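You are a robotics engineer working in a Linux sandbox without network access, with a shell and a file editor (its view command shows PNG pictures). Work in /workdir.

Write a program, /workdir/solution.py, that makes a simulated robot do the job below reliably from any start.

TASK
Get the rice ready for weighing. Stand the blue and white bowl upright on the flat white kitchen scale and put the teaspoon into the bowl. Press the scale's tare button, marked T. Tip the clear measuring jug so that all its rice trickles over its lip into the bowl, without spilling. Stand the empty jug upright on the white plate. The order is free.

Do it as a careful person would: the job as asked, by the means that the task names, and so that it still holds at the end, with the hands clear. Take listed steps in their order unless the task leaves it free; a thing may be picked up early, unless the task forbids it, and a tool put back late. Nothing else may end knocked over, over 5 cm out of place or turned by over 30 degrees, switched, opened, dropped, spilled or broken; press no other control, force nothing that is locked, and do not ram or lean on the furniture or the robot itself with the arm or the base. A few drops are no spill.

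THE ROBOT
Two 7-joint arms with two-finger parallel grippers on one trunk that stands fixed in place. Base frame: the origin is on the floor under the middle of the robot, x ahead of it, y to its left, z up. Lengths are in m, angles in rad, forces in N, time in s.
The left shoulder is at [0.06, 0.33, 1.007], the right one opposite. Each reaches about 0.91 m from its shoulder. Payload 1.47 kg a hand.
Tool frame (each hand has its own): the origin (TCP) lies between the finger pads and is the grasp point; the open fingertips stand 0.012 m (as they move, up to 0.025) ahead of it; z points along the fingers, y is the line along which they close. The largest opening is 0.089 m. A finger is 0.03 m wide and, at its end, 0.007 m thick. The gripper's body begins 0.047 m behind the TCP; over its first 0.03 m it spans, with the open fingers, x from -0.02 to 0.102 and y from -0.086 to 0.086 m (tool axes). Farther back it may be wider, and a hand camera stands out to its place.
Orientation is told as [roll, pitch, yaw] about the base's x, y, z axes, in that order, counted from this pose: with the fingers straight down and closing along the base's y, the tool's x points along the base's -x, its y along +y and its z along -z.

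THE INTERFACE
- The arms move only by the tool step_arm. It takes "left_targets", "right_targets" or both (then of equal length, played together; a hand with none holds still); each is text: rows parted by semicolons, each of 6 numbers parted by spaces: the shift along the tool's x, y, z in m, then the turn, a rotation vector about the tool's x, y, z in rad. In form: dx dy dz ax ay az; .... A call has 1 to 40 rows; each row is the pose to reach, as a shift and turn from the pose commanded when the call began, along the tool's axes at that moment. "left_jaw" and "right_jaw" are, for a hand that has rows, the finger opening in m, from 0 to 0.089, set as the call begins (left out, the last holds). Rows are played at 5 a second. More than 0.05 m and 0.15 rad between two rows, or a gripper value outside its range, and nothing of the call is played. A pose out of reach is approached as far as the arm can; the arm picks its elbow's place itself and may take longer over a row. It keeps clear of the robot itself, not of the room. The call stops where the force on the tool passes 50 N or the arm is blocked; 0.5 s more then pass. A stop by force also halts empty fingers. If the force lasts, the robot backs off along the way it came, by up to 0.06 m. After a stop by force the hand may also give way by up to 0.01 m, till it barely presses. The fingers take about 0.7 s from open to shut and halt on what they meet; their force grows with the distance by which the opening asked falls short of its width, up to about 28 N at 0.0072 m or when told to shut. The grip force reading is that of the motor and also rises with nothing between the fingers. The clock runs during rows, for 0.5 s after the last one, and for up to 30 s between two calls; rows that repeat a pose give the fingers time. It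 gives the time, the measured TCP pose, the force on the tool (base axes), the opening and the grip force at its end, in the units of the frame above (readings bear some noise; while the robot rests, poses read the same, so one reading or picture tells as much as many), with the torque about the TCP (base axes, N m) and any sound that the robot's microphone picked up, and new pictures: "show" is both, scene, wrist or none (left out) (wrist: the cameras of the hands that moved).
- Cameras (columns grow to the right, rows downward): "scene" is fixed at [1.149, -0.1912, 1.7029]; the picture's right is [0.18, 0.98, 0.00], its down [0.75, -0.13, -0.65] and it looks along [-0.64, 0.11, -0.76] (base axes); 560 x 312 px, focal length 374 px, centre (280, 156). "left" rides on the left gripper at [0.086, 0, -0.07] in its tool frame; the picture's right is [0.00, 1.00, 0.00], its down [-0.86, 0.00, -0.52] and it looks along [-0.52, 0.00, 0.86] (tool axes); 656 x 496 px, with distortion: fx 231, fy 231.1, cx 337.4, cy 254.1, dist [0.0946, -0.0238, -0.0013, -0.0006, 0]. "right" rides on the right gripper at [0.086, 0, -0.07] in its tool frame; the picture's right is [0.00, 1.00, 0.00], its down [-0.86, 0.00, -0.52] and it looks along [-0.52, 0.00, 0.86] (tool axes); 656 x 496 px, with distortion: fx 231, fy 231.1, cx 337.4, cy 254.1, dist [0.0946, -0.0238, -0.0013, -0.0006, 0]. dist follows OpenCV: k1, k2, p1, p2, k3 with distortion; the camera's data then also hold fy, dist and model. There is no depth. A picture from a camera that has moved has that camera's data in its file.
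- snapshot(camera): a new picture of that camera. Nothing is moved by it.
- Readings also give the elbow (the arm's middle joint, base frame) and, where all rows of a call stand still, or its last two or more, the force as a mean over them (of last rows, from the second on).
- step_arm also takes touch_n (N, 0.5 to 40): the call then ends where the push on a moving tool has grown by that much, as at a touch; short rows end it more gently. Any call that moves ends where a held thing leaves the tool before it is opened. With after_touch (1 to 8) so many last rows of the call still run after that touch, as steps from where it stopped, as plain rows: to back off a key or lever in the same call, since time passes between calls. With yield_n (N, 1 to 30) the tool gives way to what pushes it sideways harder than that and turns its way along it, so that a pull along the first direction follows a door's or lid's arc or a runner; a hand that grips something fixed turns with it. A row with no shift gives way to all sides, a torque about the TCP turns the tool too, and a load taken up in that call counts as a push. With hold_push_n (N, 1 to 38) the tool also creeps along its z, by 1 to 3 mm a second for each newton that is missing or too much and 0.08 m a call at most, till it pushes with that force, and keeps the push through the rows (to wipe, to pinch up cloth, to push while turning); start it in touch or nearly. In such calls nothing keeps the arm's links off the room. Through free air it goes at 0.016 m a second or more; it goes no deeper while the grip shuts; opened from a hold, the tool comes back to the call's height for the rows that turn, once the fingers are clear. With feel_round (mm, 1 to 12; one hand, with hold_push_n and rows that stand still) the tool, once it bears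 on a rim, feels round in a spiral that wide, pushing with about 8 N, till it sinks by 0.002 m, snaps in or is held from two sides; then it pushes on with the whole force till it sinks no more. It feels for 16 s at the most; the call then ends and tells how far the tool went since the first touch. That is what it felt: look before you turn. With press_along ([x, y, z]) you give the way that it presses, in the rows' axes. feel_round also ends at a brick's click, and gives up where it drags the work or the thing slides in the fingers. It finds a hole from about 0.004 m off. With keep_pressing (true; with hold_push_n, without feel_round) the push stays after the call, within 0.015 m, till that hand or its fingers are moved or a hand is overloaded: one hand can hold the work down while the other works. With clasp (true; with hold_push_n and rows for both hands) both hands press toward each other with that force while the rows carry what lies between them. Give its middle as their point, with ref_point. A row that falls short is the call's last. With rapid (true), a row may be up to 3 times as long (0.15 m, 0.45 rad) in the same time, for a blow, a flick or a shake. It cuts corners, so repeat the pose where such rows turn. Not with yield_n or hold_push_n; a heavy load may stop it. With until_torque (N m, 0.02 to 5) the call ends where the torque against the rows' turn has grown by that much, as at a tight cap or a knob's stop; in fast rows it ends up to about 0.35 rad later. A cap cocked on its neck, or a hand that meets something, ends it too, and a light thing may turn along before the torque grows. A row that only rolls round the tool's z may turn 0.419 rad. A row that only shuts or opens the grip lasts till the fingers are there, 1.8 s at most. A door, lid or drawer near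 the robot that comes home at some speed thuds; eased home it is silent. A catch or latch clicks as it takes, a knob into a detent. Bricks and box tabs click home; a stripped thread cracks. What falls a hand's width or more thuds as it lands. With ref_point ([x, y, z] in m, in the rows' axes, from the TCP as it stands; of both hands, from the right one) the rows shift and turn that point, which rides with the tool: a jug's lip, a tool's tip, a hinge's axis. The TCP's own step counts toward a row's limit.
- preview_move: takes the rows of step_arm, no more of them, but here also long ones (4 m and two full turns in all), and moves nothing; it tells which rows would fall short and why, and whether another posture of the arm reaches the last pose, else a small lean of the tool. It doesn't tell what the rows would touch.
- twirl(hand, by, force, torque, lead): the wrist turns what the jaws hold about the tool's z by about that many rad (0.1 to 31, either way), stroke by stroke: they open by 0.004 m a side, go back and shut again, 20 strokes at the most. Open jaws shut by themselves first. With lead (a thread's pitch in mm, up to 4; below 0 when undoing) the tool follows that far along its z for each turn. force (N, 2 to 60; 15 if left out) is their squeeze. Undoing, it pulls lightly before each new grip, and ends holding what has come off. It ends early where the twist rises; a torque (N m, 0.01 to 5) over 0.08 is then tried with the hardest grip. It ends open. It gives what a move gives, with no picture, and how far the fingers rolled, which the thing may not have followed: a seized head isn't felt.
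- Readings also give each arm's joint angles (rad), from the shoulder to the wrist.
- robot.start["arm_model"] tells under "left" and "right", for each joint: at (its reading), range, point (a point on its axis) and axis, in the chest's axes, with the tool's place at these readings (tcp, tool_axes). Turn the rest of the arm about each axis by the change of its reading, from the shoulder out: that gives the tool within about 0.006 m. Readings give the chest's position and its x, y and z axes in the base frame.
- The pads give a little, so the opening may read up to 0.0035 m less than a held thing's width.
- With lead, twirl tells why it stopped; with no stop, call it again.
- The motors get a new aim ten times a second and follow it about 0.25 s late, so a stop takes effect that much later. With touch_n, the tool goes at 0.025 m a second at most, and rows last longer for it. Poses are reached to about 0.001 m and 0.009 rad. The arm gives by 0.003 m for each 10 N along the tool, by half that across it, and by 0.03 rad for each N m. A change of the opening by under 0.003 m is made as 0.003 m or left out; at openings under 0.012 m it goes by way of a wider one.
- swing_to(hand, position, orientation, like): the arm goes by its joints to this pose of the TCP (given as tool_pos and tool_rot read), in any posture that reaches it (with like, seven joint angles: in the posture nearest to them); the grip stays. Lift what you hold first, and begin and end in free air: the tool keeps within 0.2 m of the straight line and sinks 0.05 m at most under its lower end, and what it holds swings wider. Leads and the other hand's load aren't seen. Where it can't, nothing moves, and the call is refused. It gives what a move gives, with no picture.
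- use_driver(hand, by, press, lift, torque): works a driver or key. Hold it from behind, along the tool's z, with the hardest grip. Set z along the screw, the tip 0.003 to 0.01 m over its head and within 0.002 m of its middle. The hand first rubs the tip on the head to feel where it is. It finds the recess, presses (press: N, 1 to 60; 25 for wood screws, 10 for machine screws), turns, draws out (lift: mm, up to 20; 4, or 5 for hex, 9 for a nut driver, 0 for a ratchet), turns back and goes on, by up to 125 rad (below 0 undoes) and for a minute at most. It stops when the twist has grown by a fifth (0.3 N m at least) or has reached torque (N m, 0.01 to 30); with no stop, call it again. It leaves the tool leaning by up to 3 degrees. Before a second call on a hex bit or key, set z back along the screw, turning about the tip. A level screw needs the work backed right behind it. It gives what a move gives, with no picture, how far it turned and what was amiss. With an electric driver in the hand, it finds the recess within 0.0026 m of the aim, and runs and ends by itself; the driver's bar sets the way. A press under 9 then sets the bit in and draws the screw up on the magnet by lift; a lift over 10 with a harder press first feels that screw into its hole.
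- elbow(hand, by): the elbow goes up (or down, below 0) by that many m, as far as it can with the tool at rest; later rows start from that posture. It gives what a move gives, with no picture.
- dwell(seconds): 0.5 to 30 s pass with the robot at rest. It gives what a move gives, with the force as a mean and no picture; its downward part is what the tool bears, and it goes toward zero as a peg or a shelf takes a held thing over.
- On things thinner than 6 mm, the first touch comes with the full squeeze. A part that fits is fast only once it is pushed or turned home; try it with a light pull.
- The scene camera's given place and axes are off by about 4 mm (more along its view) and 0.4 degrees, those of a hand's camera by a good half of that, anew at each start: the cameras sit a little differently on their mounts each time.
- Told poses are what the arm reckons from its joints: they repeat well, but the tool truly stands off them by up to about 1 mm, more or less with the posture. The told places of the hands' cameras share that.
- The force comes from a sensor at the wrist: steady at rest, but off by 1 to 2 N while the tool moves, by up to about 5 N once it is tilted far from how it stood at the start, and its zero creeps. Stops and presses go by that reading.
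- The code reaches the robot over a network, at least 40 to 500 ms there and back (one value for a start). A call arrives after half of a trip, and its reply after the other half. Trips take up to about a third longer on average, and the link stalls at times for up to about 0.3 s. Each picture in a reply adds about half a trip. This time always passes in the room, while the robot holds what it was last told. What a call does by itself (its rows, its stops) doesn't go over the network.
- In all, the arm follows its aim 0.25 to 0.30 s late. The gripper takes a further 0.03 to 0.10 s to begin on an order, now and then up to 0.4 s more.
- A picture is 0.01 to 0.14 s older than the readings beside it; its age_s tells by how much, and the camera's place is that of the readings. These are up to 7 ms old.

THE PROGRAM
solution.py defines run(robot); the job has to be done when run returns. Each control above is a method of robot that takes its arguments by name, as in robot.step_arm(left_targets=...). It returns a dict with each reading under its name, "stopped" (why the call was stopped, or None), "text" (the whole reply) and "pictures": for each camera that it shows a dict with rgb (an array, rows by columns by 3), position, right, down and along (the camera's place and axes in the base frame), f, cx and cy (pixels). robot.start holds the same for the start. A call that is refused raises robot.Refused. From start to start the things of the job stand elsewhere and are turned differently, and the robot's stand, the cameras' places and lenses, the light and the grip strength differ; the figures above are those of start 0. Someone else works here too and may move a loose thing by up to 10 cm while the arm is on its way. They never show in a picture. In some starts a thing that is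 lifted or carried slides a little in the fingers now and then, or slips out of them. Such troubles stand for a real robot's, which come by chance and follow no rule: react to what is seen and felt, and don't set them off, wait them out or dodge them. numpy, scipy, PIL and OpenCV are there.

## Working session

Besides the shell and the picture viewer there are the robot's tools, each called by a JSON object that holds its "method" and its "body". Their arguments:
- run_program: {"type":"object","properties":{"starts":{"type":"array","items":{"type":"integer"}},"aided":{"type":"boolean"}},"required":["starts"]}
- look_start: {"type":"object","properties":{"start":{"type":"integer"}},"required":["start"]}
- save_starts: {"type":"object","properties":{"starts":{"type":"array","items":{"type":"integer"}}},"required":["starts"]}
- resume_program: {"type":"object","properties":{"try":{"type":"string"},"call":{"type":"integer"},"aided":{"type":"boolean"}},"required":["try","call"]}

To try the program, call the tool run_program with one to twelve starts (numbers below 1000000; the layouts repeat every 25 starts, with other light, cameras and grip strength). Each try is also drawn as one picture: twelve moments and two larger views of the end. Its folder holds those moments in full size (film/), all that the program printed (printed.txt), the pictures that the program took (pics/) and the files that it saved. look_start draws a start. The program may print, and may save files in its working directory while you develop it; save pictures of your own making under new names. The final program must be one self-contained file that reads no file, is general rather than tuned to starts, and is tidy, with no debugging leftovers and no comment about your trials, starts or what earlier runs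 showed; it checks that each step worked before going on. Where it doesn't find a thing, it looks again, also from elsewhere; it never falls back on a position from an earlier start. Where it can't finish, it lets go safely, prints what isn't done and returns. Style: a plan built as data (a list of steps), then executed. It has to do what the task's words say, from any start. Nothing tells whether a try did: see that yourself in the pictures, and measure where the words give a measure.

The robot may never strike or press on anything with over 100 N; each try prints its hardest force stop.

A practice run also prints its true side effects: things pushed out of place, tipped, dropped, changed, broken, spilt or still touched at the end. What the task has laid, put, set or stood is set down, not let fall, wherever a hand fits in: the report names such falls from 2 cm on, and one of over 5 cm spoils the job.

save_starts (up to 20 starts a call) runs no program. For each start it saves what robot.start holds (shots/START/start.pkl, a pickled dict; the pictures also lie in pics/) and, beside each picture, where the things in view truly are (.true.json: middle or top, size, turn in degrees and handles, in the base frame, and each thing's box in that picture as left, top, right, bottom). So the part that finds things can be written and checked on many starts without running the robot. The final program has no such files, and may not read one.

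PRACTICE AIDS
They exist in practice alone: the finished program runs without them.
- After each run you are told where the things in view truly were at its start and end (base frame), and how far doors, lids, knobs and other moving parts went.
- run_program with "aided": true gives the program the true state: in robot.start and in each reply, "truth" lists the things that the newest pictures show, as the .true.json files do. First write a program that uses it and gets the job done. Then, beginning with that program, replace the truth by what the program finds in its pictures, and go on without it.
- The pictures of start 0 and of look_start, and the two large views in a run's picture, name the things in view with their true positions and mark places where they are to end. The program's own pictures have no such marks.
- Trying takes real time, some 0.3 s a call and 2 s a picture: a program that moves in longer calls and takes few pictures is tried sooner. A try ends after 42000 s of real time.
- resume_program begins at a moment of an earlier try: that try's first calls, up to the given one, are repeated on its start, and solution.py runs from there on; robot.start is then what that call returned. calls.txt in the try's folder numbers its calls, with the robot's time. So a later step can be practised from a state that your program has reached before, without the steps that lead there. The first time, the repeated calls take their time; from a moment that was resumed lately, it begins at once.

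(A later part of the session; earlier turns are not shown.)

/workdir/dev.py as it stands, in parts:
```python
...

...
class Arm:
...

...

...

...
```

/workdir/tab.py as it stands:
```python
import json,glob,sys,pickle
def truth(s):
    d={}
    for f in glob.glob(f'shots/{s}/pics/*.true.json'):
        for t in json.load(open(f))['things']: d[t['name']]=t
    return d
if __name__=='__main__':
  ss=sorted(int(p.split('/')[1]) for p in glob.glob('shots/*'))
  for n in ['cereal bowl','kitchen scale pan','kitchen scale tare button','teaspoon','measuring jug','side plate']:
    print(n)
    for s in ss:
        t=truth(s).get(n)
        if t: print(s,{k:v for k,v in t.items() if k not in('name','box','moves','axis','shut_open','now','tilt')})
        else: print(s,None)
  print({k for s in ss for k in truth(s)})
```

View /workdir/v/a.png

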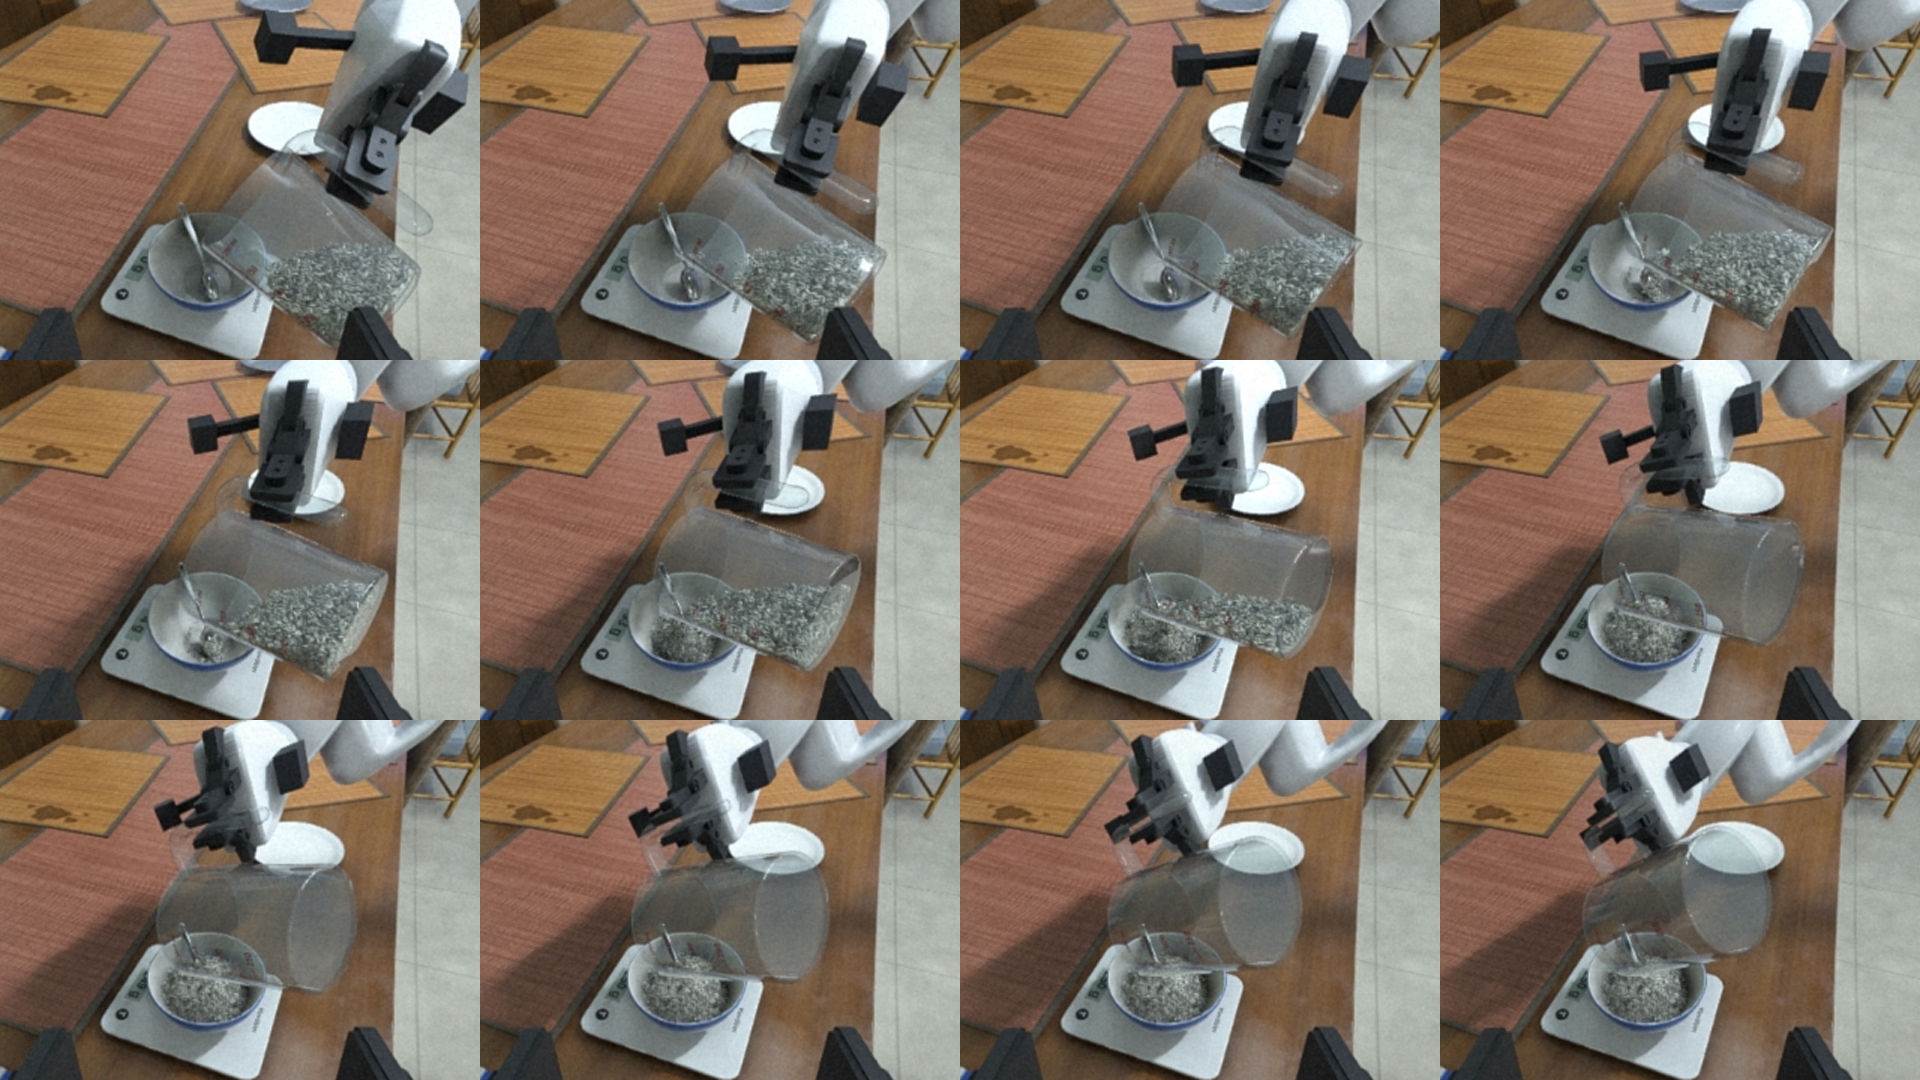

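View /workdir/v/b.png

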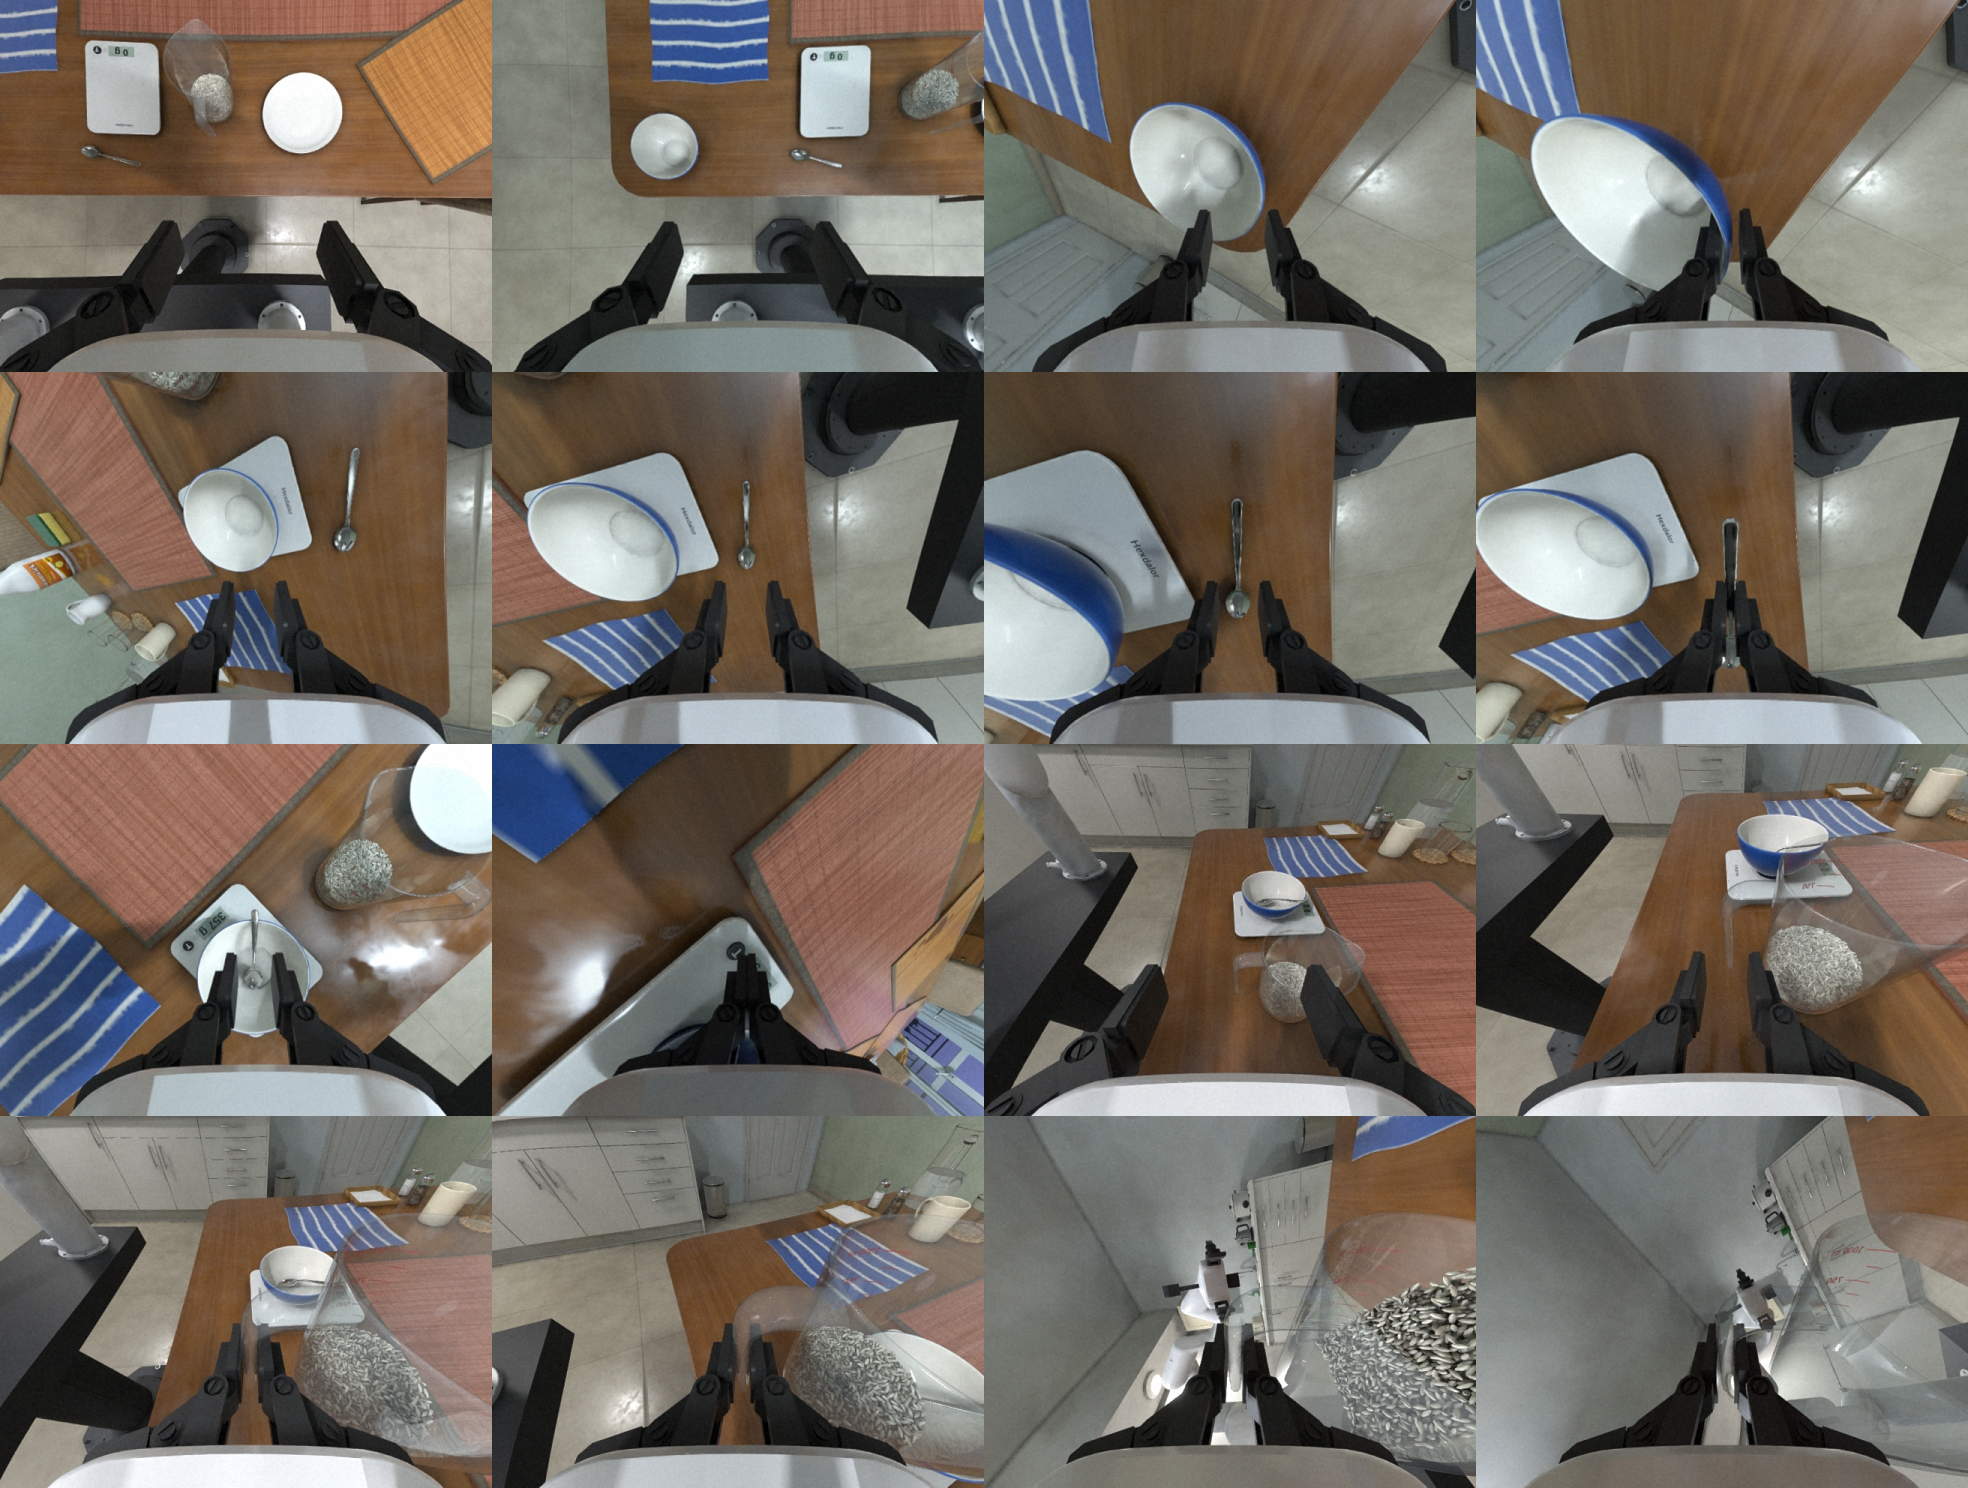

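```bash
cd /workdir; df -h . | tail -1; free -g | head -2; mkdir -p src; cat > src/a_head.py <<'E'
"""Get the rice ready for weighing.

The hand cameras find the things by their outlines.  The bowl is stood on the
scale, the teaspoon is laid in it, the tare button is pressed, the jug is taken
by its handle and emptied by a roll of the wrist, and then stood on the plate.
PLAN, at the end of the file, lists these steps, each with its check.

Poses are 4 x 4 matrices in the base frame.  A thing's frame lies under its
middle, at its foot; x points to the jug's lip, the spoon's head and the
scale's display.
"""
from collections import namedtuple
from itertools import product

import cv2
import numpy as np
from numpy.linalg import inv, norm
from scipy.spatial.transform import Rotation

DEG = np.pi / 180
X, Y, Z = np.eye(3)

# The table, and the sizes of the things (m).
TABLE = 0.76
WORKSPACE = ((0.28, 0.90), (-0.66, 0.72))
TRAVEL_HEIGHT = TABLE + 0.26
BOWL_RADIUS, BOWL_HEIGHT = 0.075, 0.068
PLATE_RADIUS, PLATE_HEIGHT, PLATE_FLOOR = 0.0995, 0.02, 0.0065
SCALE_HALF, SCALE_HEIGHT = (0.11, 0.085), 0.018
PAN, BUTTON, DISPLAY = (-0.018, 0, 0.018), (0.086, 0.055, 0.021), (0.086, -0.005, 0.018)
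JUG_RADIUS, JUG_FOOT_RADIUS, JUG_HEIGHT = 0.06, 0.05, 0.145
JUG_LIP, JUG_HANDLE = (0.072, 0, 0.14), (-0.095, 0, 0.085)


class Trouble(Exception):
    """A step did not go as planned."""


# ---------------------------------------------------------------- geometry

def shift(x=0.0, y=0.0, z=0.0):
    pose = np.eye(4)
    pose[:3, 3] = x, y, z
    return pose


def turn(axis, angle=1.0):
    pose = np.eye(4)
    pose[:3, :3] = cv2.Rodrigues(np.asarray(axis, float) * angle)[0]
    return pose


def aim(azimuth, dip):
    """The tool pointing along an azimuth and dipped below level, camera on top."""
    return turn(Z, azimuth) @ turn(Y, np.pi / 2 + dip) @ turn(Z, np.pi)


def place_of(pose, point=(0, 0, 0)):
    return np.asarray(point, float) @ pose[:3, :3].T + pose[:3, 3]


def heading(pose):
    return np.arctan2(pose[1, 0], pose[0, 0])


def wrap(angle):
    return (angle + np.pi) % (2 * np.pi) - np.pi


def raised(pose, by):
    return shift(z=by) @ pose


def at_least(pose, height):
    return raised(pose, max(0.0, height - pose[2, 3]))


def apart(a, b):
    """Level distance between two poses."""
    return norm(a[:2, 3] - b[:2, 3])


def difference(a, b):
    """The shift and the rotation vector, in base axes, that lead from a to b."""
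    return b[:3, 3] - a[:3, 3], Rotation.from_matrix(b[:3, :3] @ a[:3, :3].T).as_rotvec()


def subdivide(path, length, angle, ease=1):
    """Poses along a path, at most a length and an angle apart, closer at both ends."""
    legs = [difference(a, b) for a, b in zip(path, path[1:])]
    marks = np.cumsum([0] + [max(norm(s) / length, norm(r) / angle, 1e-6) for s, r in legs])
    count = np.arange(1, int(np.ceil(marks[-1])) + ease)
    strides = np.minimum(ease, np.minimum(count, count[::-1]))
    poses = []
    for mark in np.cumsum(strides) / strides.sum() * marks[-1]:
        leg = min(np.searchsorted(marks, mark, "right"), len(legs)) - 1
        part = (mark - marks[leg]) / (marks[leg + 1] - marks[leg])
        pose = turn(legs[leg][1], part) @ path[leg]
        pose[:3, 3] = path[leg][:3, 3] + part * legs[leg][0]
        poses.append(pose)
    return poses


def hand_balls(opening):
    """Balls (x, y, z, radius; tool frame) that cover fingers, gripper, wrist and camera."""
    half = opening / 2
    side = [(0.009, half + 0.003, 0.016, 0.006), (-0.009, half + 0.003, 0.016, 0.006),
            (0.008, half + 0.005, 0.003, 0.009), (-0.008, half + 0.005, 0.003, 0.009),
            (0, half + 0.008, -0.012, 0.016), (0, half + 0.018, -0.028, 0.016),
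            (0, half + 0.03, -0.048, 0.018), (0, 0.03, -0.068, 0.02), (0, 0.02, -0.1, 0.042)]
    middle = [(0, 0, -0.15, 0.05), (0, 0, -0.2, 0.05), (0, 0, -0.25, 0.06), (-0.05, 0, -0.12, 0.03)]
    camera = [(0.055, 0, -0.078, 0.012), (0.088, 0, -0.072, 0.024)]
    return np.array(side + [(x, -y, z, r) for x, y, z, r in side] + middle + camera)


# Each thing as upright posts (x, y, height, radius) in its own frame.
POSTS = {
    "bowl": [(0, 0, BOWL_HEIGHT, BOWL_RADIUS)],
    "plate": [(0, 0, PLATE_HEIGHT, PLATE_RADIUS)],
    "jug": [(0, 0, JUG_HEIGHT, JUG_RADIUS), (0.045, 0, JUG_HEIGHT, 0.028),
            (-0.072, 0, 0.138, 0.013), (-0.091, 0, 0.135, 0.013)],
    "scale": [(x, y, SCALE_HEIGHT, 0.025)
              for x in np.linspace(-0.085, 0.085, 7) for y in np.linspace(-0.06, 0.06, 5)],
    "spoon": [(x, 0, 0.014, 0.008) for x in np.linspace(-0.065, 0.065, 9)],
}


def clearance(poses, balls, posts):
    """The least distance between balls that ride on the poses and upright posts."""
    centres = np.array([place_of(pose, balls[:, :3]) for pose in poses])[:, :, None]
    beside = norm(centres[..., :2] - posts[:, :2], axis=-1) - posts[:, 3]
    above = centres[..., 2] - posts[:, 2]
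    distance = np.where((beside > 0) & (above > 0), np.hypot(beside, above), np.maximum(beside, above))
    return (distance - balls[:, 3, None]).min()


E
cat > src/b_arm.py <<'E'
# -------------------------------------------------------------------- arms

FINGERS_DOWN = np.diag([-1.0, 1.0, -1.0])
CAMERA_ON_TOOL, CAMERA_DIP = (0.086, 0, -0.07), 31.2 * DEG
ROWS_PER_SECOND, ROWS_PER_CALL = 5, 40
STRAIGHTEST_ELBOW = 0.62

# Joints 2 to 7 in the two postures that are used: hand from above, hand from the side.
FROM_ABOVE = (0.0, 0.0, 2.1, 0.0, 0.8, 0.0)
FROM_THE_SIDE = (0.3, 0.0, 2.0, 1.3, 1.3, -2.3)


class Arm:
    """One arm: its readings, its kinematics and its moves."""

    def __init__(self, robot, side, readings):
        self.robot, self.side, self.readings = robot, side, readings
        model = robot.start["arm_model"][side]
        chest = shift(*robot.start["chest position"])
        chest[:3, :3] = np.transpose(robot.start["chest axes"])
        tool = shift(*model["tcp"])
        tool[:3, :3] = Rotation.from_matrix(np.transpose(model["tool_axes"])).as_matrix()
        self.model_tool, self.model_joints = chest @ tool, np.array(model["at"])
        self.pivots = place_of(chest, model["point"])
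        self.axes = np.array(model["axis"]) @ chest[:3, :3].T
        self.axes /= norm(self.axes, axis=1, keepdims=True)
        self.low, self.high = np.array(model["range"]).T
        self.low[3] = STRAIGHTEST_ELBOW

    @property
    def pose(self):
        pose = shift(*self.readings[self.side + "_tool_pos"])
        angles = self.readings[self.side + "_tool_rot"]
        pose[:3, :3] = Rotation.from_euler("xyz", angles).as_matrix() @ FINGERS_DOWN
        return pose

    @property
    def joints(self):
        return np.array(self.readings[self.side + "_joint angles"])

    @property
    def gap(self):
        return self.readings[self.side + "_finger_gap"]

    @property
    def upward_force(self):
        return self.readings[self.side + "_ft_force"][2]

    def bearing(self, pose):
        """The azimuth of a pose as seen from the shoulder."""
        x, y = pose[:2, 3] - self.pivots[0, :2]
        return np.arctan2(y, x)

    def twist(self, pose):
        """How far the camera's side of a hanging hand is turned from facing outward."""
        return wrap(heading(pose) - self.bearing(pose))

    def forward(self, joints):
        """The tool's pose and its Jacobian."""
        pose, axes, pivots = np.eye(4), [], []
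        for axis, pivot, angle in zip(self.axes, self.pivots, joints - self.model_joints):
            axes.append(pose[:3, :3] @ axis)
            pivots.append(place_of(pose, pivot))
            link = turn(axis, angle)
            link[:3, 3] = pivot - link[:3, :3] @ pivot
            pose = pose @ link
        pose = pose @ self.model_tool
        return pose, np.hstack([np.cross(axes, pose[:3, 3] - np.array(pivots)), axes]).T

    def solve(self, target, joints, elbow_up=False):
        """Joint angles near the given ones that reach the target, or None."""
        joints = np.array(joints, float)
        for _ in range(40):
            pose, jacobian = self.forward(joints)
            error = np.concatenate(difference(pose, target))
            if norm(error) < 1e-3:
                return joints
            if elbow_up:
                jacobian[:, 2] = 0
            step = jacobian.T @ np.linalg.solve(jacobian @ jacobian.T + 2e-4 * np.eye(6), error)
            joints += step * min(1.0, 0.4 / np.abs(step).max())
        return None

    def posture(self, target, style=FROM_ABOVE):
        """Joint angles, with the elbow up, that reach the target, or None."""
        seed = np.array([self.bearing(target) * self.axes[0, 2], *style])
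        pose, jacobian = self.forward(seed)
        seed[6] += difference(pose, target)[1] @ jacobian[3:, 6]
        joints = self.solve(target, seed, elbow_up=True)
        if joints is not None:
            joints[6] = wrap(joints[6])
        return joints

    def leeway(self, path, joints):
        """How far (rad) the joints stay from their ends, and the wrist from straight, on a path."""
        least = np.inf
        for pose in [path[0]] + subdivide([path[0], *path], 0.06, 0.3):
            joints = None if joints is None else self.solve(pose, joints)
            if joints is None:
                return -np.inf
            least = min(least, *(joints - self.low), *(self.high - joints), abs(joints[5]) + 0.06)
            if least < 0:
                break
        return least

    def call(self, control, **arguments):
        try:
            reply = getattr(self.robot, control)(**arguments)
        except self.robot.Refused as refusal:
            raise Trouble(f"{control} was refused: {refusal}") from refusal
        self.readings.update(reply)
        return reply

    def play(self, origin, poses, jaw=None, **options):
        """One step_arm call through poses, counted from the origin."""
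        rows = [np.concatenate(difference(np.eye(4), inv(origin) @ pose)) for pose in poses]
        options[self.side + "_targets"] = "; ".join(" ".join(f"{v:.5f}" for v in row) for row in rows)
        if jaw is not None:
            options[self.side + "_jaw"] = jaw
        return self.call("step_arm", **options)

    def move(self, *path, speed=0.18, spin=0.65, jaw=None):
        """Follow a path in straight lines; it is trouble not to arrive."""
        poses = [self.pose]
        poses += subdivide([self.pose, *path], speed / ROWS_PER_SECOND, spin / ROWS_PER_SECOND, ease=3)
        count = min(ROWS_PER_CALL, int(3.0 * ROWS_PER_SECOND / spin))
        for first in range(0, len(poses) - 1, count):
            stopped = self.play(poses[first], poses[first + 1:first + 1 + count], jaw)["stopped"]
            if stopped:
                raise Trouble(stopped)
        off, askew = difference(self.pose, path[-1])
        if norm(off) > 0.01 or norm(askew) > 0.08:
            raise Trouble(f"the {self.side} hand fell short of its pose")

    def feel(self, target, force):
        """Go slowly toward the target; tell whether something was touched on the way."""
        poses = subdivide([self.pose, target], 0.005, 0.05)[:ROWS_PER_CALL]
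        return bool(self.play(self.pose, poses, touch_n=force)["stopped"])

    def set_jaw(self, opening):
        self.play(self.pose, [self.pose] * 3, opening)

    def wait(self, seconds):
        self.call("dwell", seconds=seconds)

    def rise(self):
        if self.pose[2, 3] < TRAVEL_HEIGHT - 0.01:
            self.move(at_least(self.pose, TRAVEL_HEIGHT))

    def travel(self, target, style=FROM_ABOVE):
        """Take the empty hand to a pose, passing high over the things."""
        self.rise()
        above = at_least(target, TRAVEL_HEIGHT)
        joints = self.posture(above, style)
        if joints is None:
            raise Trouble(f"a pose is out of the {self.side} hand's reach")
        if np.abs(joints - self.joints).max() > 0.02:
            angles = Rotation.from_matrix(above[:3, :3] @ FINGERS_DOWN).as_euler("xyz")
            self.call("swing_to", hand=self.side, position=above[:3, 3].tolist(),
                      orientation=angles.tolist(), like=np.clip(joints, self.low, self.high).tolist())
        if above[2, 3] > target[2, 3]:
            self.move(target)


E
cat > src/d_job.py <<'E'
# ------------------------------------------------------------------- grips

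# opening: of the fingers on the way in; back: from where they come; gaps: what a good hold reads.
Grip = namedtuple("Grip", "opening back gaps style")
BOWL_GRIP = Grip(0.04, 0.07, (0.003, 0.022), FROM_ABOVE)
SPOON_GRIP = Grip(0.028, 0.06, (0.0015, 0.016), FROM_ABOVE)
JUG_RIM_GRIP = Grip(0.036, 0.07, (-0.001, 0.016), FROM_ABOVE)
JUG_HANDLE_GRIP = Grip(0.03, 0.075, (0.006, 0.016), FROM_THE_SIDE)
FINGERTIP = Grip(0.0, 0.03, (-0.001, 0.003), FROM_ABOVE)
TIP_AHEAD = 0.0245

# One way to handle a thing: the tool's pose in the thing's frame (hold), the poses that
# the thing is then taken through (course), and how much less it is liked than others.
Way = namedtuple("Way", "cost arm grip hold course")

# The pour: the jug's tilt, and how far its lip is short of and above the middle of the bowl's rim.
POUR = [(0, 0.04, 0.175), (30, 0.035, 0.145), (50, 0.028, 0.10), (68, 0.02, 0.052),
        (80, 0.017, 0.032), (90, 0.016, 0.026), (110, 0.014, 0.026), (122, 0.014, 0.028)]
FLOW_BEGINS, FLOW_ENDS = 3, 6


def rim_hold(bearing, radius, height, slope, side, lean=0.0):
    """Fingers astride a round wall that slopes inward, the camera to one side."""
    return (turn(Z, bearing) @ shift(radius, 0, height) @ aim(np.pi, np.pi / 2 - slope)
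            @ turn(Z, side * np.pi / 2) @ turn(Y, lean))


def handle_hold(dip):
    """Fingers on the jug's handle from its right side, one of them between handle and wall."""
    return shift(*JUG_HANDLE) @ turn(Y, -2 * DEG) @ aim(87 * DEG, dip) @ shift(z=-0.01)


def spoon_in(bowl, bearing, roll=0.0):
    """The spoon with its head on the bowl's floor and its handle on the rim at a bearing."""
    return (shift(*bowl[:3, 3]) @ turn(Z, bearing + np.pi) @ shift(-0.024, 0, 0.046)
            @ turn(Y, 32 * DEG) @ turn(X, roll) @ shift(z=-0.007))


def pour_course(bowl, azimuth):
    rim = shift(*place_of(bowl, (0, 0, BOWL_HEIGHT))) @ turn(Z, azimuth)
    return [rim @ shift(-short, 0, above) @ turn(Y, tilt * DEG) @ inv(shift(*JUG_LIP))
            for tilt, short, above in POUR]


def overhead(arm, x, y, height, azimuth=None):
    """The tool's pose at which its camera looks straight down from a height over the table."""
    camera = shift(x, y, TABLE + height)
    azimuth = arm.bearing(camera) if azimuth is None else azimuth
    return camera @ aim(azimuth, np.pi / 2 - CAMERA_DIP) @ inv(shift(*CAMERA_ON_TOOL))


# ----------------------------------------------------------------- the job

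class Job:
    """What is known of the things, and the steps that handle them."""

    def __init__(self, robot):
        readings = dict(robot.start)
        self.left, self.right = self.arms = [Arm(robot, side, readings) for side in ("left", "right")]
        self.where = {}        # each thing's pose, as last seen
        self.at_work = None    # the thing that a hand is at, and the way in which it handles it
        self.clicked = self.tipped = False

    # Looking.

    def view(self, arm):
        picture = arm.call("snapshot", camera=arm.side)["pictures"][arm.side]
        return View(picture, [(a.pose, a.gap) for a in self.arms])

    def see(self, name, views, within=None):
        """Find a thing in the views, anywhere or within a distance of its last place."""
        area = WORKSPACE if within is None else around(self.where[name], within)
        pose = FINDERS[name](views, area, self.where)
        if pose is not None:
            self.where[name] = pose
        return pose is not None

    def park(self, arm):
        """Take a hand out of the other's way, to where it overlooks the table."""
        arm.travel(overhead(arm, 0.44, 1.12 * arm.pivots[0, 1], 0.47, azimuth=0.0))

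    def other(self, arm):
        return self.right if arm is self.left else self.left

    def view_from_above(self, pose, height=0.37, arm=None):
        """Look down on a place, from as nearly above it as a hand gets."""
        arm = arm or (self.left if pose[1, 3] > -0.03 else self.right)
        outward = pose[:2, 3] - arm.pivots[0, :2]
        x, y = arm.pivots[0, :2] + outward * np.clip(norm(outward), 0.4, 0.8) / norm(outward)
        self.park(self.other(arm))
        arm.travel(overhead(arm, x, y, height))
        return self.view(arm)

    def overview(self):
        for arm in sorted(self.arms, key=lambda arm: abs(arm.pose[1, 3])):
            self.park(arm)
        return [self.view(arm) for arm in self.arms]

    def search(self, name):
        """Look for a thing all over the table, from more and more places."""
        if self.see(name, self.overview()):
            return
        spots = [self.where[name]] if name in self.where else []
        spots += [shift(x, y) for x in (0.48, 0.68) for y in (0.1, -0.15, 0.4, -0.4)]
        for spot in spots:
            if self.see(name, [self.view_from_above(spot)]):
                return
        raise Trouble(f"the {name} is nowhere to be seen")

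    def locate(self, name, arm=None):
        """Look at a thing from above its last place, or else search for it."""
        if name in self.where and self.see(name, [self.view_from_above(self.where[name], arm=arm)], 0.14):
            return
        self.search(name)

    def locate_jug(self):
        """The rice gives the clear jug away; its rim and handle show from close above."""
        for attempt in range(4):
            if "jug" not in self.where or (attempt and not self.tipped):
                self.search("rice")
                self.where["jug"] = self.where["rice"]
            spot = shift(*self.where["jug"][:3, 3]) @ turn(Z, attempt * 45 * DEG)
            views = [self.view_from_above(spot @ shift(y=y), arm=self.right) for y in (0.05, -0.05)]
            if self.see("jug", views, 0.14):
                return
        raise Trouble("the jug's rim and handle can't be made out")

    def survey(self):
        views = self.overview()
        for name in ("scale", "plate", "bowl", "rice"):
            if not self.see(name, views):
                self.search(name)
        self.where["jug"] = self.where["rice"]
        self.locate_jug()
        self.see("spoon", views)

    def all_found(self):
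        return all(name in self.where for name in ("scale", "plate", "bowl", "jug"))

    # Choosing a way to handle a thing.

    def posts(self, *names):
        """The named things as obstacles, in the base frame."""
        return np.array([[*place_of(self.where[name], post[:3]), post[3]]
                         for name in names if name in self.where for post in POSTS[name]])

    def crowding(self, poses, balls, *names):
        """A cost that grows as balls on the poses come near the named things."""
        room = clearance(poses, balls, self.posts(*names))
        return np.inf if room < 0.001 else 200 * max(0.0, 0.02 - room)

    def way_in(self, name, grip, hold):
        """The tool's poses on the way to a hold: high above, just short of it, and there."""
        there = self.where[name] @ hold
        short = there @ shift(z=-grip.back)
        return [at_least(short, TRAVEL_HEIGHT), short, there]

    def crowding_on_way_in(self, name, grip, hold):
        path = subdivide(self.way_in(name, grip, hold), 0.03, 1.0)
        return self.crowding(path, hand_balls(grip.opening), *(set(POSTS) - {name}))

    def choose(self, name, ways, in_hand=False):
        """The best-liked way that the arm can follow with its joints at ease, or None."""
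        best, least = None, np.inf
        for way in sorted(ways, key=lambda way: way.cost):
            if way.cost >= least:
                break
            arm = way.arm
            path = [arm.pose] if in_hand else self.way_in(name, way.grip, way.hold)
            path += [pose @ way.hold for pose in way.course]
            if not all(map(arm.may_reach, path)):
                continue
            leeway = arm.leeway(path, arm.joints if in_hand else arm.posture(path[0], way.grip.style))
            cost = way.cost + 12 * max(0.0, 0.3 - leeway)
            if leeway > 0.05 and cost < least:
                best, least = way, cost
        return best

    def bowl_ways(self):
        bowl, pan = self.where["bowl"], shift(*place_of(self.where["scale"], PAN))
        for arm, side, first in product(self.arms, (1, -1), np.arange(-180, 180, 30) * DEG):
            bearing = arm.bearing(bowl) + np.pi + first - heading(bowl)
            hold = rim_hold(bearing, 0.0725, 0.066, 19 * DEG, side)
            cost = self.crowding_on_way_in("bowl", BOWL_GRIP, hold) + (arm is self.right)
            for last in np.arange(-90, 91, 30) * DEG:
                goal = pan @ turn(Z, arm.bearing(pan) + np.pi + last - bearing)
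                course = [at_least(bowl, pan[2, 3] + 0.027), raised(goal, 0.027), goal]
                crowding = self.crowding([goal @ hold], hand_balls(BOWL_GRIP.opening), "jug")
                awkward = 0.3 * (abs(first) + abs(last) + abs(first - last) + abs(arm.twist(goal @ hold)))
                yield Way(cost + crowding + awkward, arm, BOWL_GRIP, hold, course)

    def spoon_ways(self):
        spoon, bowl, balls = self.where["spoon"], self.where["bowl"], hand_balls(SPOON_GRIP.opening)
        beside_jug = clearance(subdivide([spoon, spoon, bowl], 0.02, 9), np.array([[0, 0, 0, 0.1]]),
                               self.posts("jug")) < 0
        height = (TABLE + JUG_HEIGHT if beside_jug else bowl[2, 3] + BOWL_HEIGHT) + 0.04
        for along, flip, lean in product((-0.012, -0.026, -0.04), (0, 1), np.array([0, 15, -15]) * DEG):
            hold = (shift(along, 0, 0.002 + 0.015 * abs(np.sin(lean))) @ aim(np.pi * (1 - flip), np.pi / 2 - lean)
                    @ shift(z=-TIP_AHEAD))
            cost = (self.crowding_on_way_in("spoon", SPOON_GRIP, hold)
                    + 0.5 * flip + 8 * abs(lean) - 50 * (along + 0.012))
            for bearing, roll in product(np.arange(-120, 106, 15) * DEG, np.array([0, 20, -20]) * DEG):
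                goal = spoon_in(bowl, bearing, roll)
                # The handle is best out of the way of both the button and the jug.
                awkward = (0.6 * abs(bearing + 50 * DEG) + 2 * abs(roll)
                           + self.crowding([goal @ hold], balls[balls[:, 2] < -0.06], "bowl", "jug"))
                for arm in self.arms:
                    first, last = at_least(spoon, height), at_least(goal, height + 0.035)
                    middle = shift(*(first[:3, 3] + last[:3, 3]) / 2)
                    twists = arm.twist(first @ hold), arm.twist(last @ hold)
                    middle = middle @ turn(Z, arm.bearing(middle) + np.mean(twists) - heading(hold))
                    effort = 0.15 * np.ptp(twists) + 0.3 * (arm is self.right)
                    yield Way(cost + awkward + effort, arm, SPOON_GRIP, hold, [first, middle, last, goal])

    def button_ways(self):
        scale = self.where["scale"]
        for arm, swerve, dip, side in product(self.arms, np.arange(-60, 61, 15) * DEG,
                                              np.array([75, 65, 55, 45]) * DEG, (1, -1)):
            azimuth = arm.bearing(scale @ shift(*BUTTON)) + swerve - heading(scale)
            hold = shift(*BUTTON) @ aim(azimuth, dip) @ shift(0.005, 0, -TIP_AHEAD) @ turn(Z, side * np.pi / 2)
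            cost = self.crowding_on_way_in("scale", FINGERTIP, hold) + 0.5 * abs(swerve) + abs(dip - 70 * DEG)
            yield Way(cost + (arm is self.right), arm, FINGERTIP, hold, [])

    def pour_ways(self):
        for dip, azimuth in product(np.array([20, 26]) * DEG, np.arange(-50, 31, 10) * DEG):
            hold, course = handle_hold(dip), pour_course(self.where["bowl"], azimuth)
            cost = self.crowding_on_way_in("jug", JUG_HANDLE_GRIP, hold) + 10 * dip + abs(azimuth + 12 * DEG)
            lifted = at_least(self.where["jug"], course[0][2, 3] + 0.01)
            yield Way(cost, self.right, JUG_HANDLE_GRIP, hold, [lifted] + ([] if self.tipped else course))

    def turning_ways(self):
        """Ways to turn the jug by its rim till the handle faces the robot."""
        jug, others = self.where["jug"], set(POSTS) - {"jug"}
        outline = np.array([(0, 0, 0.02, 0.05), (0, 0, 0.08, 0.056), (-0.095, 0, 0.035, 0.012),
                            (-0.095, 0, 0.07, 0.012)])
        holds = [(rim_hold(bearing * DEG, JUG_RADIUS - 0.001, JUG_HEIGHT - 0.006, 4 * DEG, side, lean * DEG),
                  abs(lean) / 15 + abs(abs(bearing) - 100) / 80)
                 for bearing, side, lean in product((70, 100, 130, -70, -100, -130), (1, -1), (0, 15, -15, 28, -28))]
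        holds = [(hold, cost + self.crowding_on_way_in("jug", JUG_RIM_GRIP, hold)) for hold, cost in holds]
        for azimuth, nearer, aside, long_way in product(np.array([0, 25, -15]) * DEG, (0, 0.05, 0.1),
                                                        (0, 0.04, -0.04), (False, True)):
            angle = wrap(azimuth - heading(jug))
            angle -= long_way * np.copysign(2 * np.pi, angle)
            course = [shift(-nearer * part, aside * part, 0.012) @ jug @ turn(Z, angle * part)
                      for part in np.linspace(0, 1, 13)]
            course.append(raised(course[-1], -0.012))
            next_hold = course[-1] @ handle_hold(20 * DEG)
            cost = (0.3 * self.crowding(course[3:-1], outline, *others)
                    + self.crowding([next_hold], hand_balls(JUG_HANDLE_GRIP.opening), *others)
                    + 0.4 * abs(angle) + abs(azimuth) + 20 * (nearer + abs(aside)))
            if self.right.may_reach(next_hold):
                for hold, awkward in holds:
                    yield Way(cost + awkward, self.right, JUG_RIM_GRIP, hold, course)

    def plate_ways(self, way):
        height = max((way.arm.pose @ inv(way.hold))[2, 3], TABLE + 0.06)
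        for azimuth in np.arange(-70, 41, 10) * DEG:
            goal = shift(*place_of(self.where["plate"], (0, 0, PLATE_FLOOR))) @ turn(Z, azimuth)
            yield way._replace(cost=abs(azimuth + 25 * DEG), course=[at_least(goal, height), goal])

    # Taking and setting down.

    def approach(self, name, way):
        """Bring the hand just short of a hold, making sure on the way that the thing is still there."""
        if way is None:
            raise Trouble(f"no hand can get at the {name}")
        arm, planned = way.arm, self.where[name]
        self.park(self.other(arm))
        arm.travel(self.way_in(name, way.grip, way.hold)[0], way.grip.style)
        arm.set_jaw(way.grip.opening)
        for closer in (False, True):
            if closer:
                arm.move(self.way_in(name, way.grip, way.hold)[1], speed=0.12)
            found = self.see(name, [self.view(arm)], 0.03)
            off, askew = difference(planned, self.where[name])
            if not found or norm(off) > 0.012 or norm(askew) > 10 * DEG:
                raise Trouble(f"the {name} is no longer where it was seen")

    def take(self, name, way):
        self.approach(name, way)
        arm, (_, short, there) = way.arm, self.way_in(name, way.grip, way.hold)
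        arm.move(short)
        self.at_work = name, way
        if arm.feel(there, 4.0) and norm(difference(arm.pose, there)[0]) > 0.004:
            raise Trouble(f"the fingers met something on their way to the {name}")
        arm.set_jaw(0.0)
        self.check_hold()

    def holding(self):
        if self.at_work is None:
            return False
        way = self.at_work[1]
        return way.grip.gaps[0] < way.arm.gap < way.grip.gaps[1]

    def check_hold(self):
        if not self.holding():
            raise Trouble(f"the {self.at_work[0]} is not in the fingers")

    def carry(self, *course, speed=0.12, spin=0.6):
        name, way = self.at_work
        way.arm.move(*[pose @ way.hold for pose in course], speed=speed, spin=spin)
        self.check_hold()

    def set_down(self, goal, force):
        """Lower the held thing till it bears on something, and let go."""
        name, way = self.at_work
        way.arm.feel(raised(goal, -0.008) @ way.hold, force)
        self.check_hold()
        self.where[name] = goal
        self.let_go()

    def let_go(self):
        (_, way), self.at_work = self.at_work, None
        way.arm.set_jaw(way.grip.opening)
        way.arm.move(way.arm.pose @ shift(z=-way.grip.back), speed=0.08)

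    def recover(self):
        if self.at_work:
            if self.holding():
                arm = self.at_work[1].arm
                arm.feel(raised(arm.pose, -0.19), 4)
            self.let_go()

    # The steps and their checks.

    def move_bowl(self):
        self.locate("bowl")
        way = self.choose("bowl", self.bowl_ways())
        self.take("bowl", way)
        lifted, above, goal = way.course
        self.carry(lifted, speed=0.08)
        self.carry(above)
        self.view(way.arm)
        self.set_down(goal, 4.0)

    def bowl_on_scale(self):
        self.locate("bowl")
        return apart(self.where["bowl"], self.where["scale"] @ shift(*PAN)) < 0.02

    def move_spoon(self):
        self.locate("spoon")
        way = self.choose("spoon", self.spoon_ways())
        self.take("spoon", way)
        lifted, middle, above, goal = way.course
        self.carry(lifted)
        self.carry(middle, above)
        self.view(way.arm)
        self.carry(raised(goal, 0.025))
        self.set_down(goal, 2.5)

    def spoon_in_bowl(self):
        self.view_from_above(self.where["scale"] @ shift(0.04))
        return True

    def press_tare(self):
        way = self.choose("scale", self.button_ways())
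        self.approach("scale", way)
        arm, there = way.arm, self.where["scale"] @ way.hold
        arm.move(raised(there, 0.012), speed=0.08)
        for force in (7, 14, 28):
            arm.feel(raised(there, -0.004 - 0.0003 * force), force)
            self.clicked = "click" in arm.readings["text"]
            arm.move(raised(there, 0.012), speed=0.08)
            if self.clicked:
                break

    def scale_tared(self):
        self.view_from_above(self.where["scale"] @ shift(0.04))
        return self.clicked

    def turn_jug(self):
        way = self.choose("jug", self.turning_ways())
        self.take("jug", way)
        self.carry(way.course[0], speed=0.04)
        self.carry(*way.course[1:-1], spin=0.5)
        self.set_down(way.course[-1], 4.0)

    def take_jug(self):
        self.locate_jug()
        way = self.choose("jug", self.pour_ways())
        if way is None:
            self.turn_jug()
            self.locate_jug()
            way = self.choose("jug", self.pour_ways())
        self.take("jug", way)
        self.view(way.arm)
        self.carry(way.course[0], speed=0.08)
        return way

    def pour(self):
        way = self.take_jug()
        course = way.course[1:]
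        self.see("bowl", [self.view(arm) for arm in self.arms], 0.14)
        self.carry(course[0])
        self.see("bowl", [self.view(arm) for arm in self.arms], 0.14)
        self.carry(*course[1:FLOW_BEGINS + 1], spin=0.35)
        self.carry(*course[FLOW_BEGINS + 1:FLOW_ENDS + 1], spin=0.06)
        self.carry(*course[FLOW_ENDS + 1:], spin=0.12)
        way.arm.wait(1.5)
        self.view(way.arm)
        self.tipped = True
        self.carry(*course[-2::-1], spin=0.5)

    def rice_in_bowl(self):
        [self.view(arm) for arm in self.arms]
        return self.tipped

    def move_jug(self):
        held = self.at_work[1] if self.holding() else self.take_jug()
        way = self.choose("jug", self.plate_ways(held), in_hand=True)
        above, goal = way.course
        self.carry(above)
        self.see("plate", [self.view(arm) for arm in self.arms], 0.14)
        goal[:2, 3] = self.where["plate"][:2, 3]
        self.carry(raised(goal, 0.035))
        self.view(way.arm)
        self.set_down(goal, 3.5)

    def jug_on_plate(self):
        self.right.rise()
        self.view(self.right)
        self.locate_jug()
        self.overview()
        return apart(self.where["jug"], self.where["plate"]) < 0.02


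Step = namedtuple("Step", "task act check")
PLAN = [
    Step("find the things", Job.survey, Job.all_found),
    Step("stand the bowl on the scale", Job.move_bowl, Job.bowl_on_scale),
    Step("put the teaspoon into the bowl", Job.move_spoon, Job.spoon_in_bowl),
    Step("press the tare button", Job.press_tare, Job.scale_tared),
    Step("pour the rice into the bowl", Job.pour, Job.rice_in_bowl),
    Step("stand the jug on the plate", Job.move_jug, Job.jug_on_plate),
]
ATTEMPTS = 5


def run(robot):
    job = Job(robot)
    for step in PLAN:
        for _ in range(ATTEMPTS):
            try:
                step.act(job)
                if step.check(job):
                    break
            except Trouble as trouble:
                print(f"{step.task}: {trouble}")
                job.recover()
        else:
            print("Not done:", step.task)
            return
E
python3 - <<'E'
s=open('/workdir/src/b_arm.py').read()
s=s.replace('''    def forward(self, joints):''','''    def may_reach(self, pose):
        """A quick test: whether the wrist would lie within the arm's length."""
        x, y, z = place_of(inv(pose), self.pivots[0])
        return np.hypot(np.hypot(x, y) - WRIST_OFFSET, z + WRIST_BEHIND) < ARM_LENGTH

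    def forward(self, joints):''').replace("STRAIGHTEST_ELBOW = 0.62\n","STRAIGHTEST_ELBOW = 0.62\nARM_LENGTH, WRIST_BEHIND, WRIST_OFFSET = 0.642, 0.247, 0.076\n")
open('/workdir/src/b_arm.py','w').write(s)
E
cat > src/c_stub.py <<'E'
class View:
    def __init__(self, picture, hands): self.picture, self.hands = picture, hands
def around(pose, r): return tuple((v - r, v + r) for v in pose[:2, 3])
FINDERS = {}

E
cat > src/z_dev.py <<'E'


# ======== development wrapper (not part of the final program)
import pickle, sys, time
np.set_printoptions(precision=4, suppress=True, linewidth=200)
NAMES = {'cereal bowl': 'bowl', 'teaspoon': 'spoon', 'measuring jug': 'jug', 'side plate': 'plate', 'kitchen scale tare button': 'scale'}
TR = {}; LOG = []; OUT = []
def true_pose(name, TR=TR):
    t = TR['jug' if name == 'rice' else name]; c = np.array(t['centre'])
    if name == 'scale': return shift(c[0] - .086, c[1] - .055, TABLE)
    if name == 'plate': return shift(c[0], c[1], TABLE)
    if name == 'bowl': return shift(c[0], c[1], c[2] - .034)
    if name == 'spoon': return shift(c[0], c[1], c[2] - .007) @ turn(Z, t['yaw'] * DEG)
    return shift(c[0], c[1], c[2] - .0722) @ turn(Z, t['yaw'] * DEG + np.pi) @ shift(.0148)
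def stack():
    f = sys._getframe(1); n = []
    while f:
        if f.f_globals is globals(): n.append(f.f_code.co_name)
        f = f.f_back
    return '/'.join(x for x in n[::-1] if x not in ('run', 'call', 'play', 'f', 'view', '<listcomp>', 'attempt', 'execute'))
_print = print
def print(*a):
    OUT.append('## ' + ' '.join(map(str, a))); _print(*[str(x)[:170] for x in a])
class Spy:
    def __init__(s, robot): s.r = robot; s.start = robot.start; s.Refused = robot.Refused; s.st = dict(robot.start); s.note(robot.start)
    def note(s, r):
        ch = []
        for t in r.get('truth') or []:
            n = NAMES.get(t['name'])
            if n:
                o = TR.get(n); TR[n] = t
                if o is None or norm(np.subtract(o['centre'], t['centre'])) > .0015 or abs(wrap((o.get('yaw', 0) - t.get('yaw', 0)) * DEG)) > .03 or abs(o.get('tilt', 0) - t.get('tilt', 0)) > 1:
                    rel = ''
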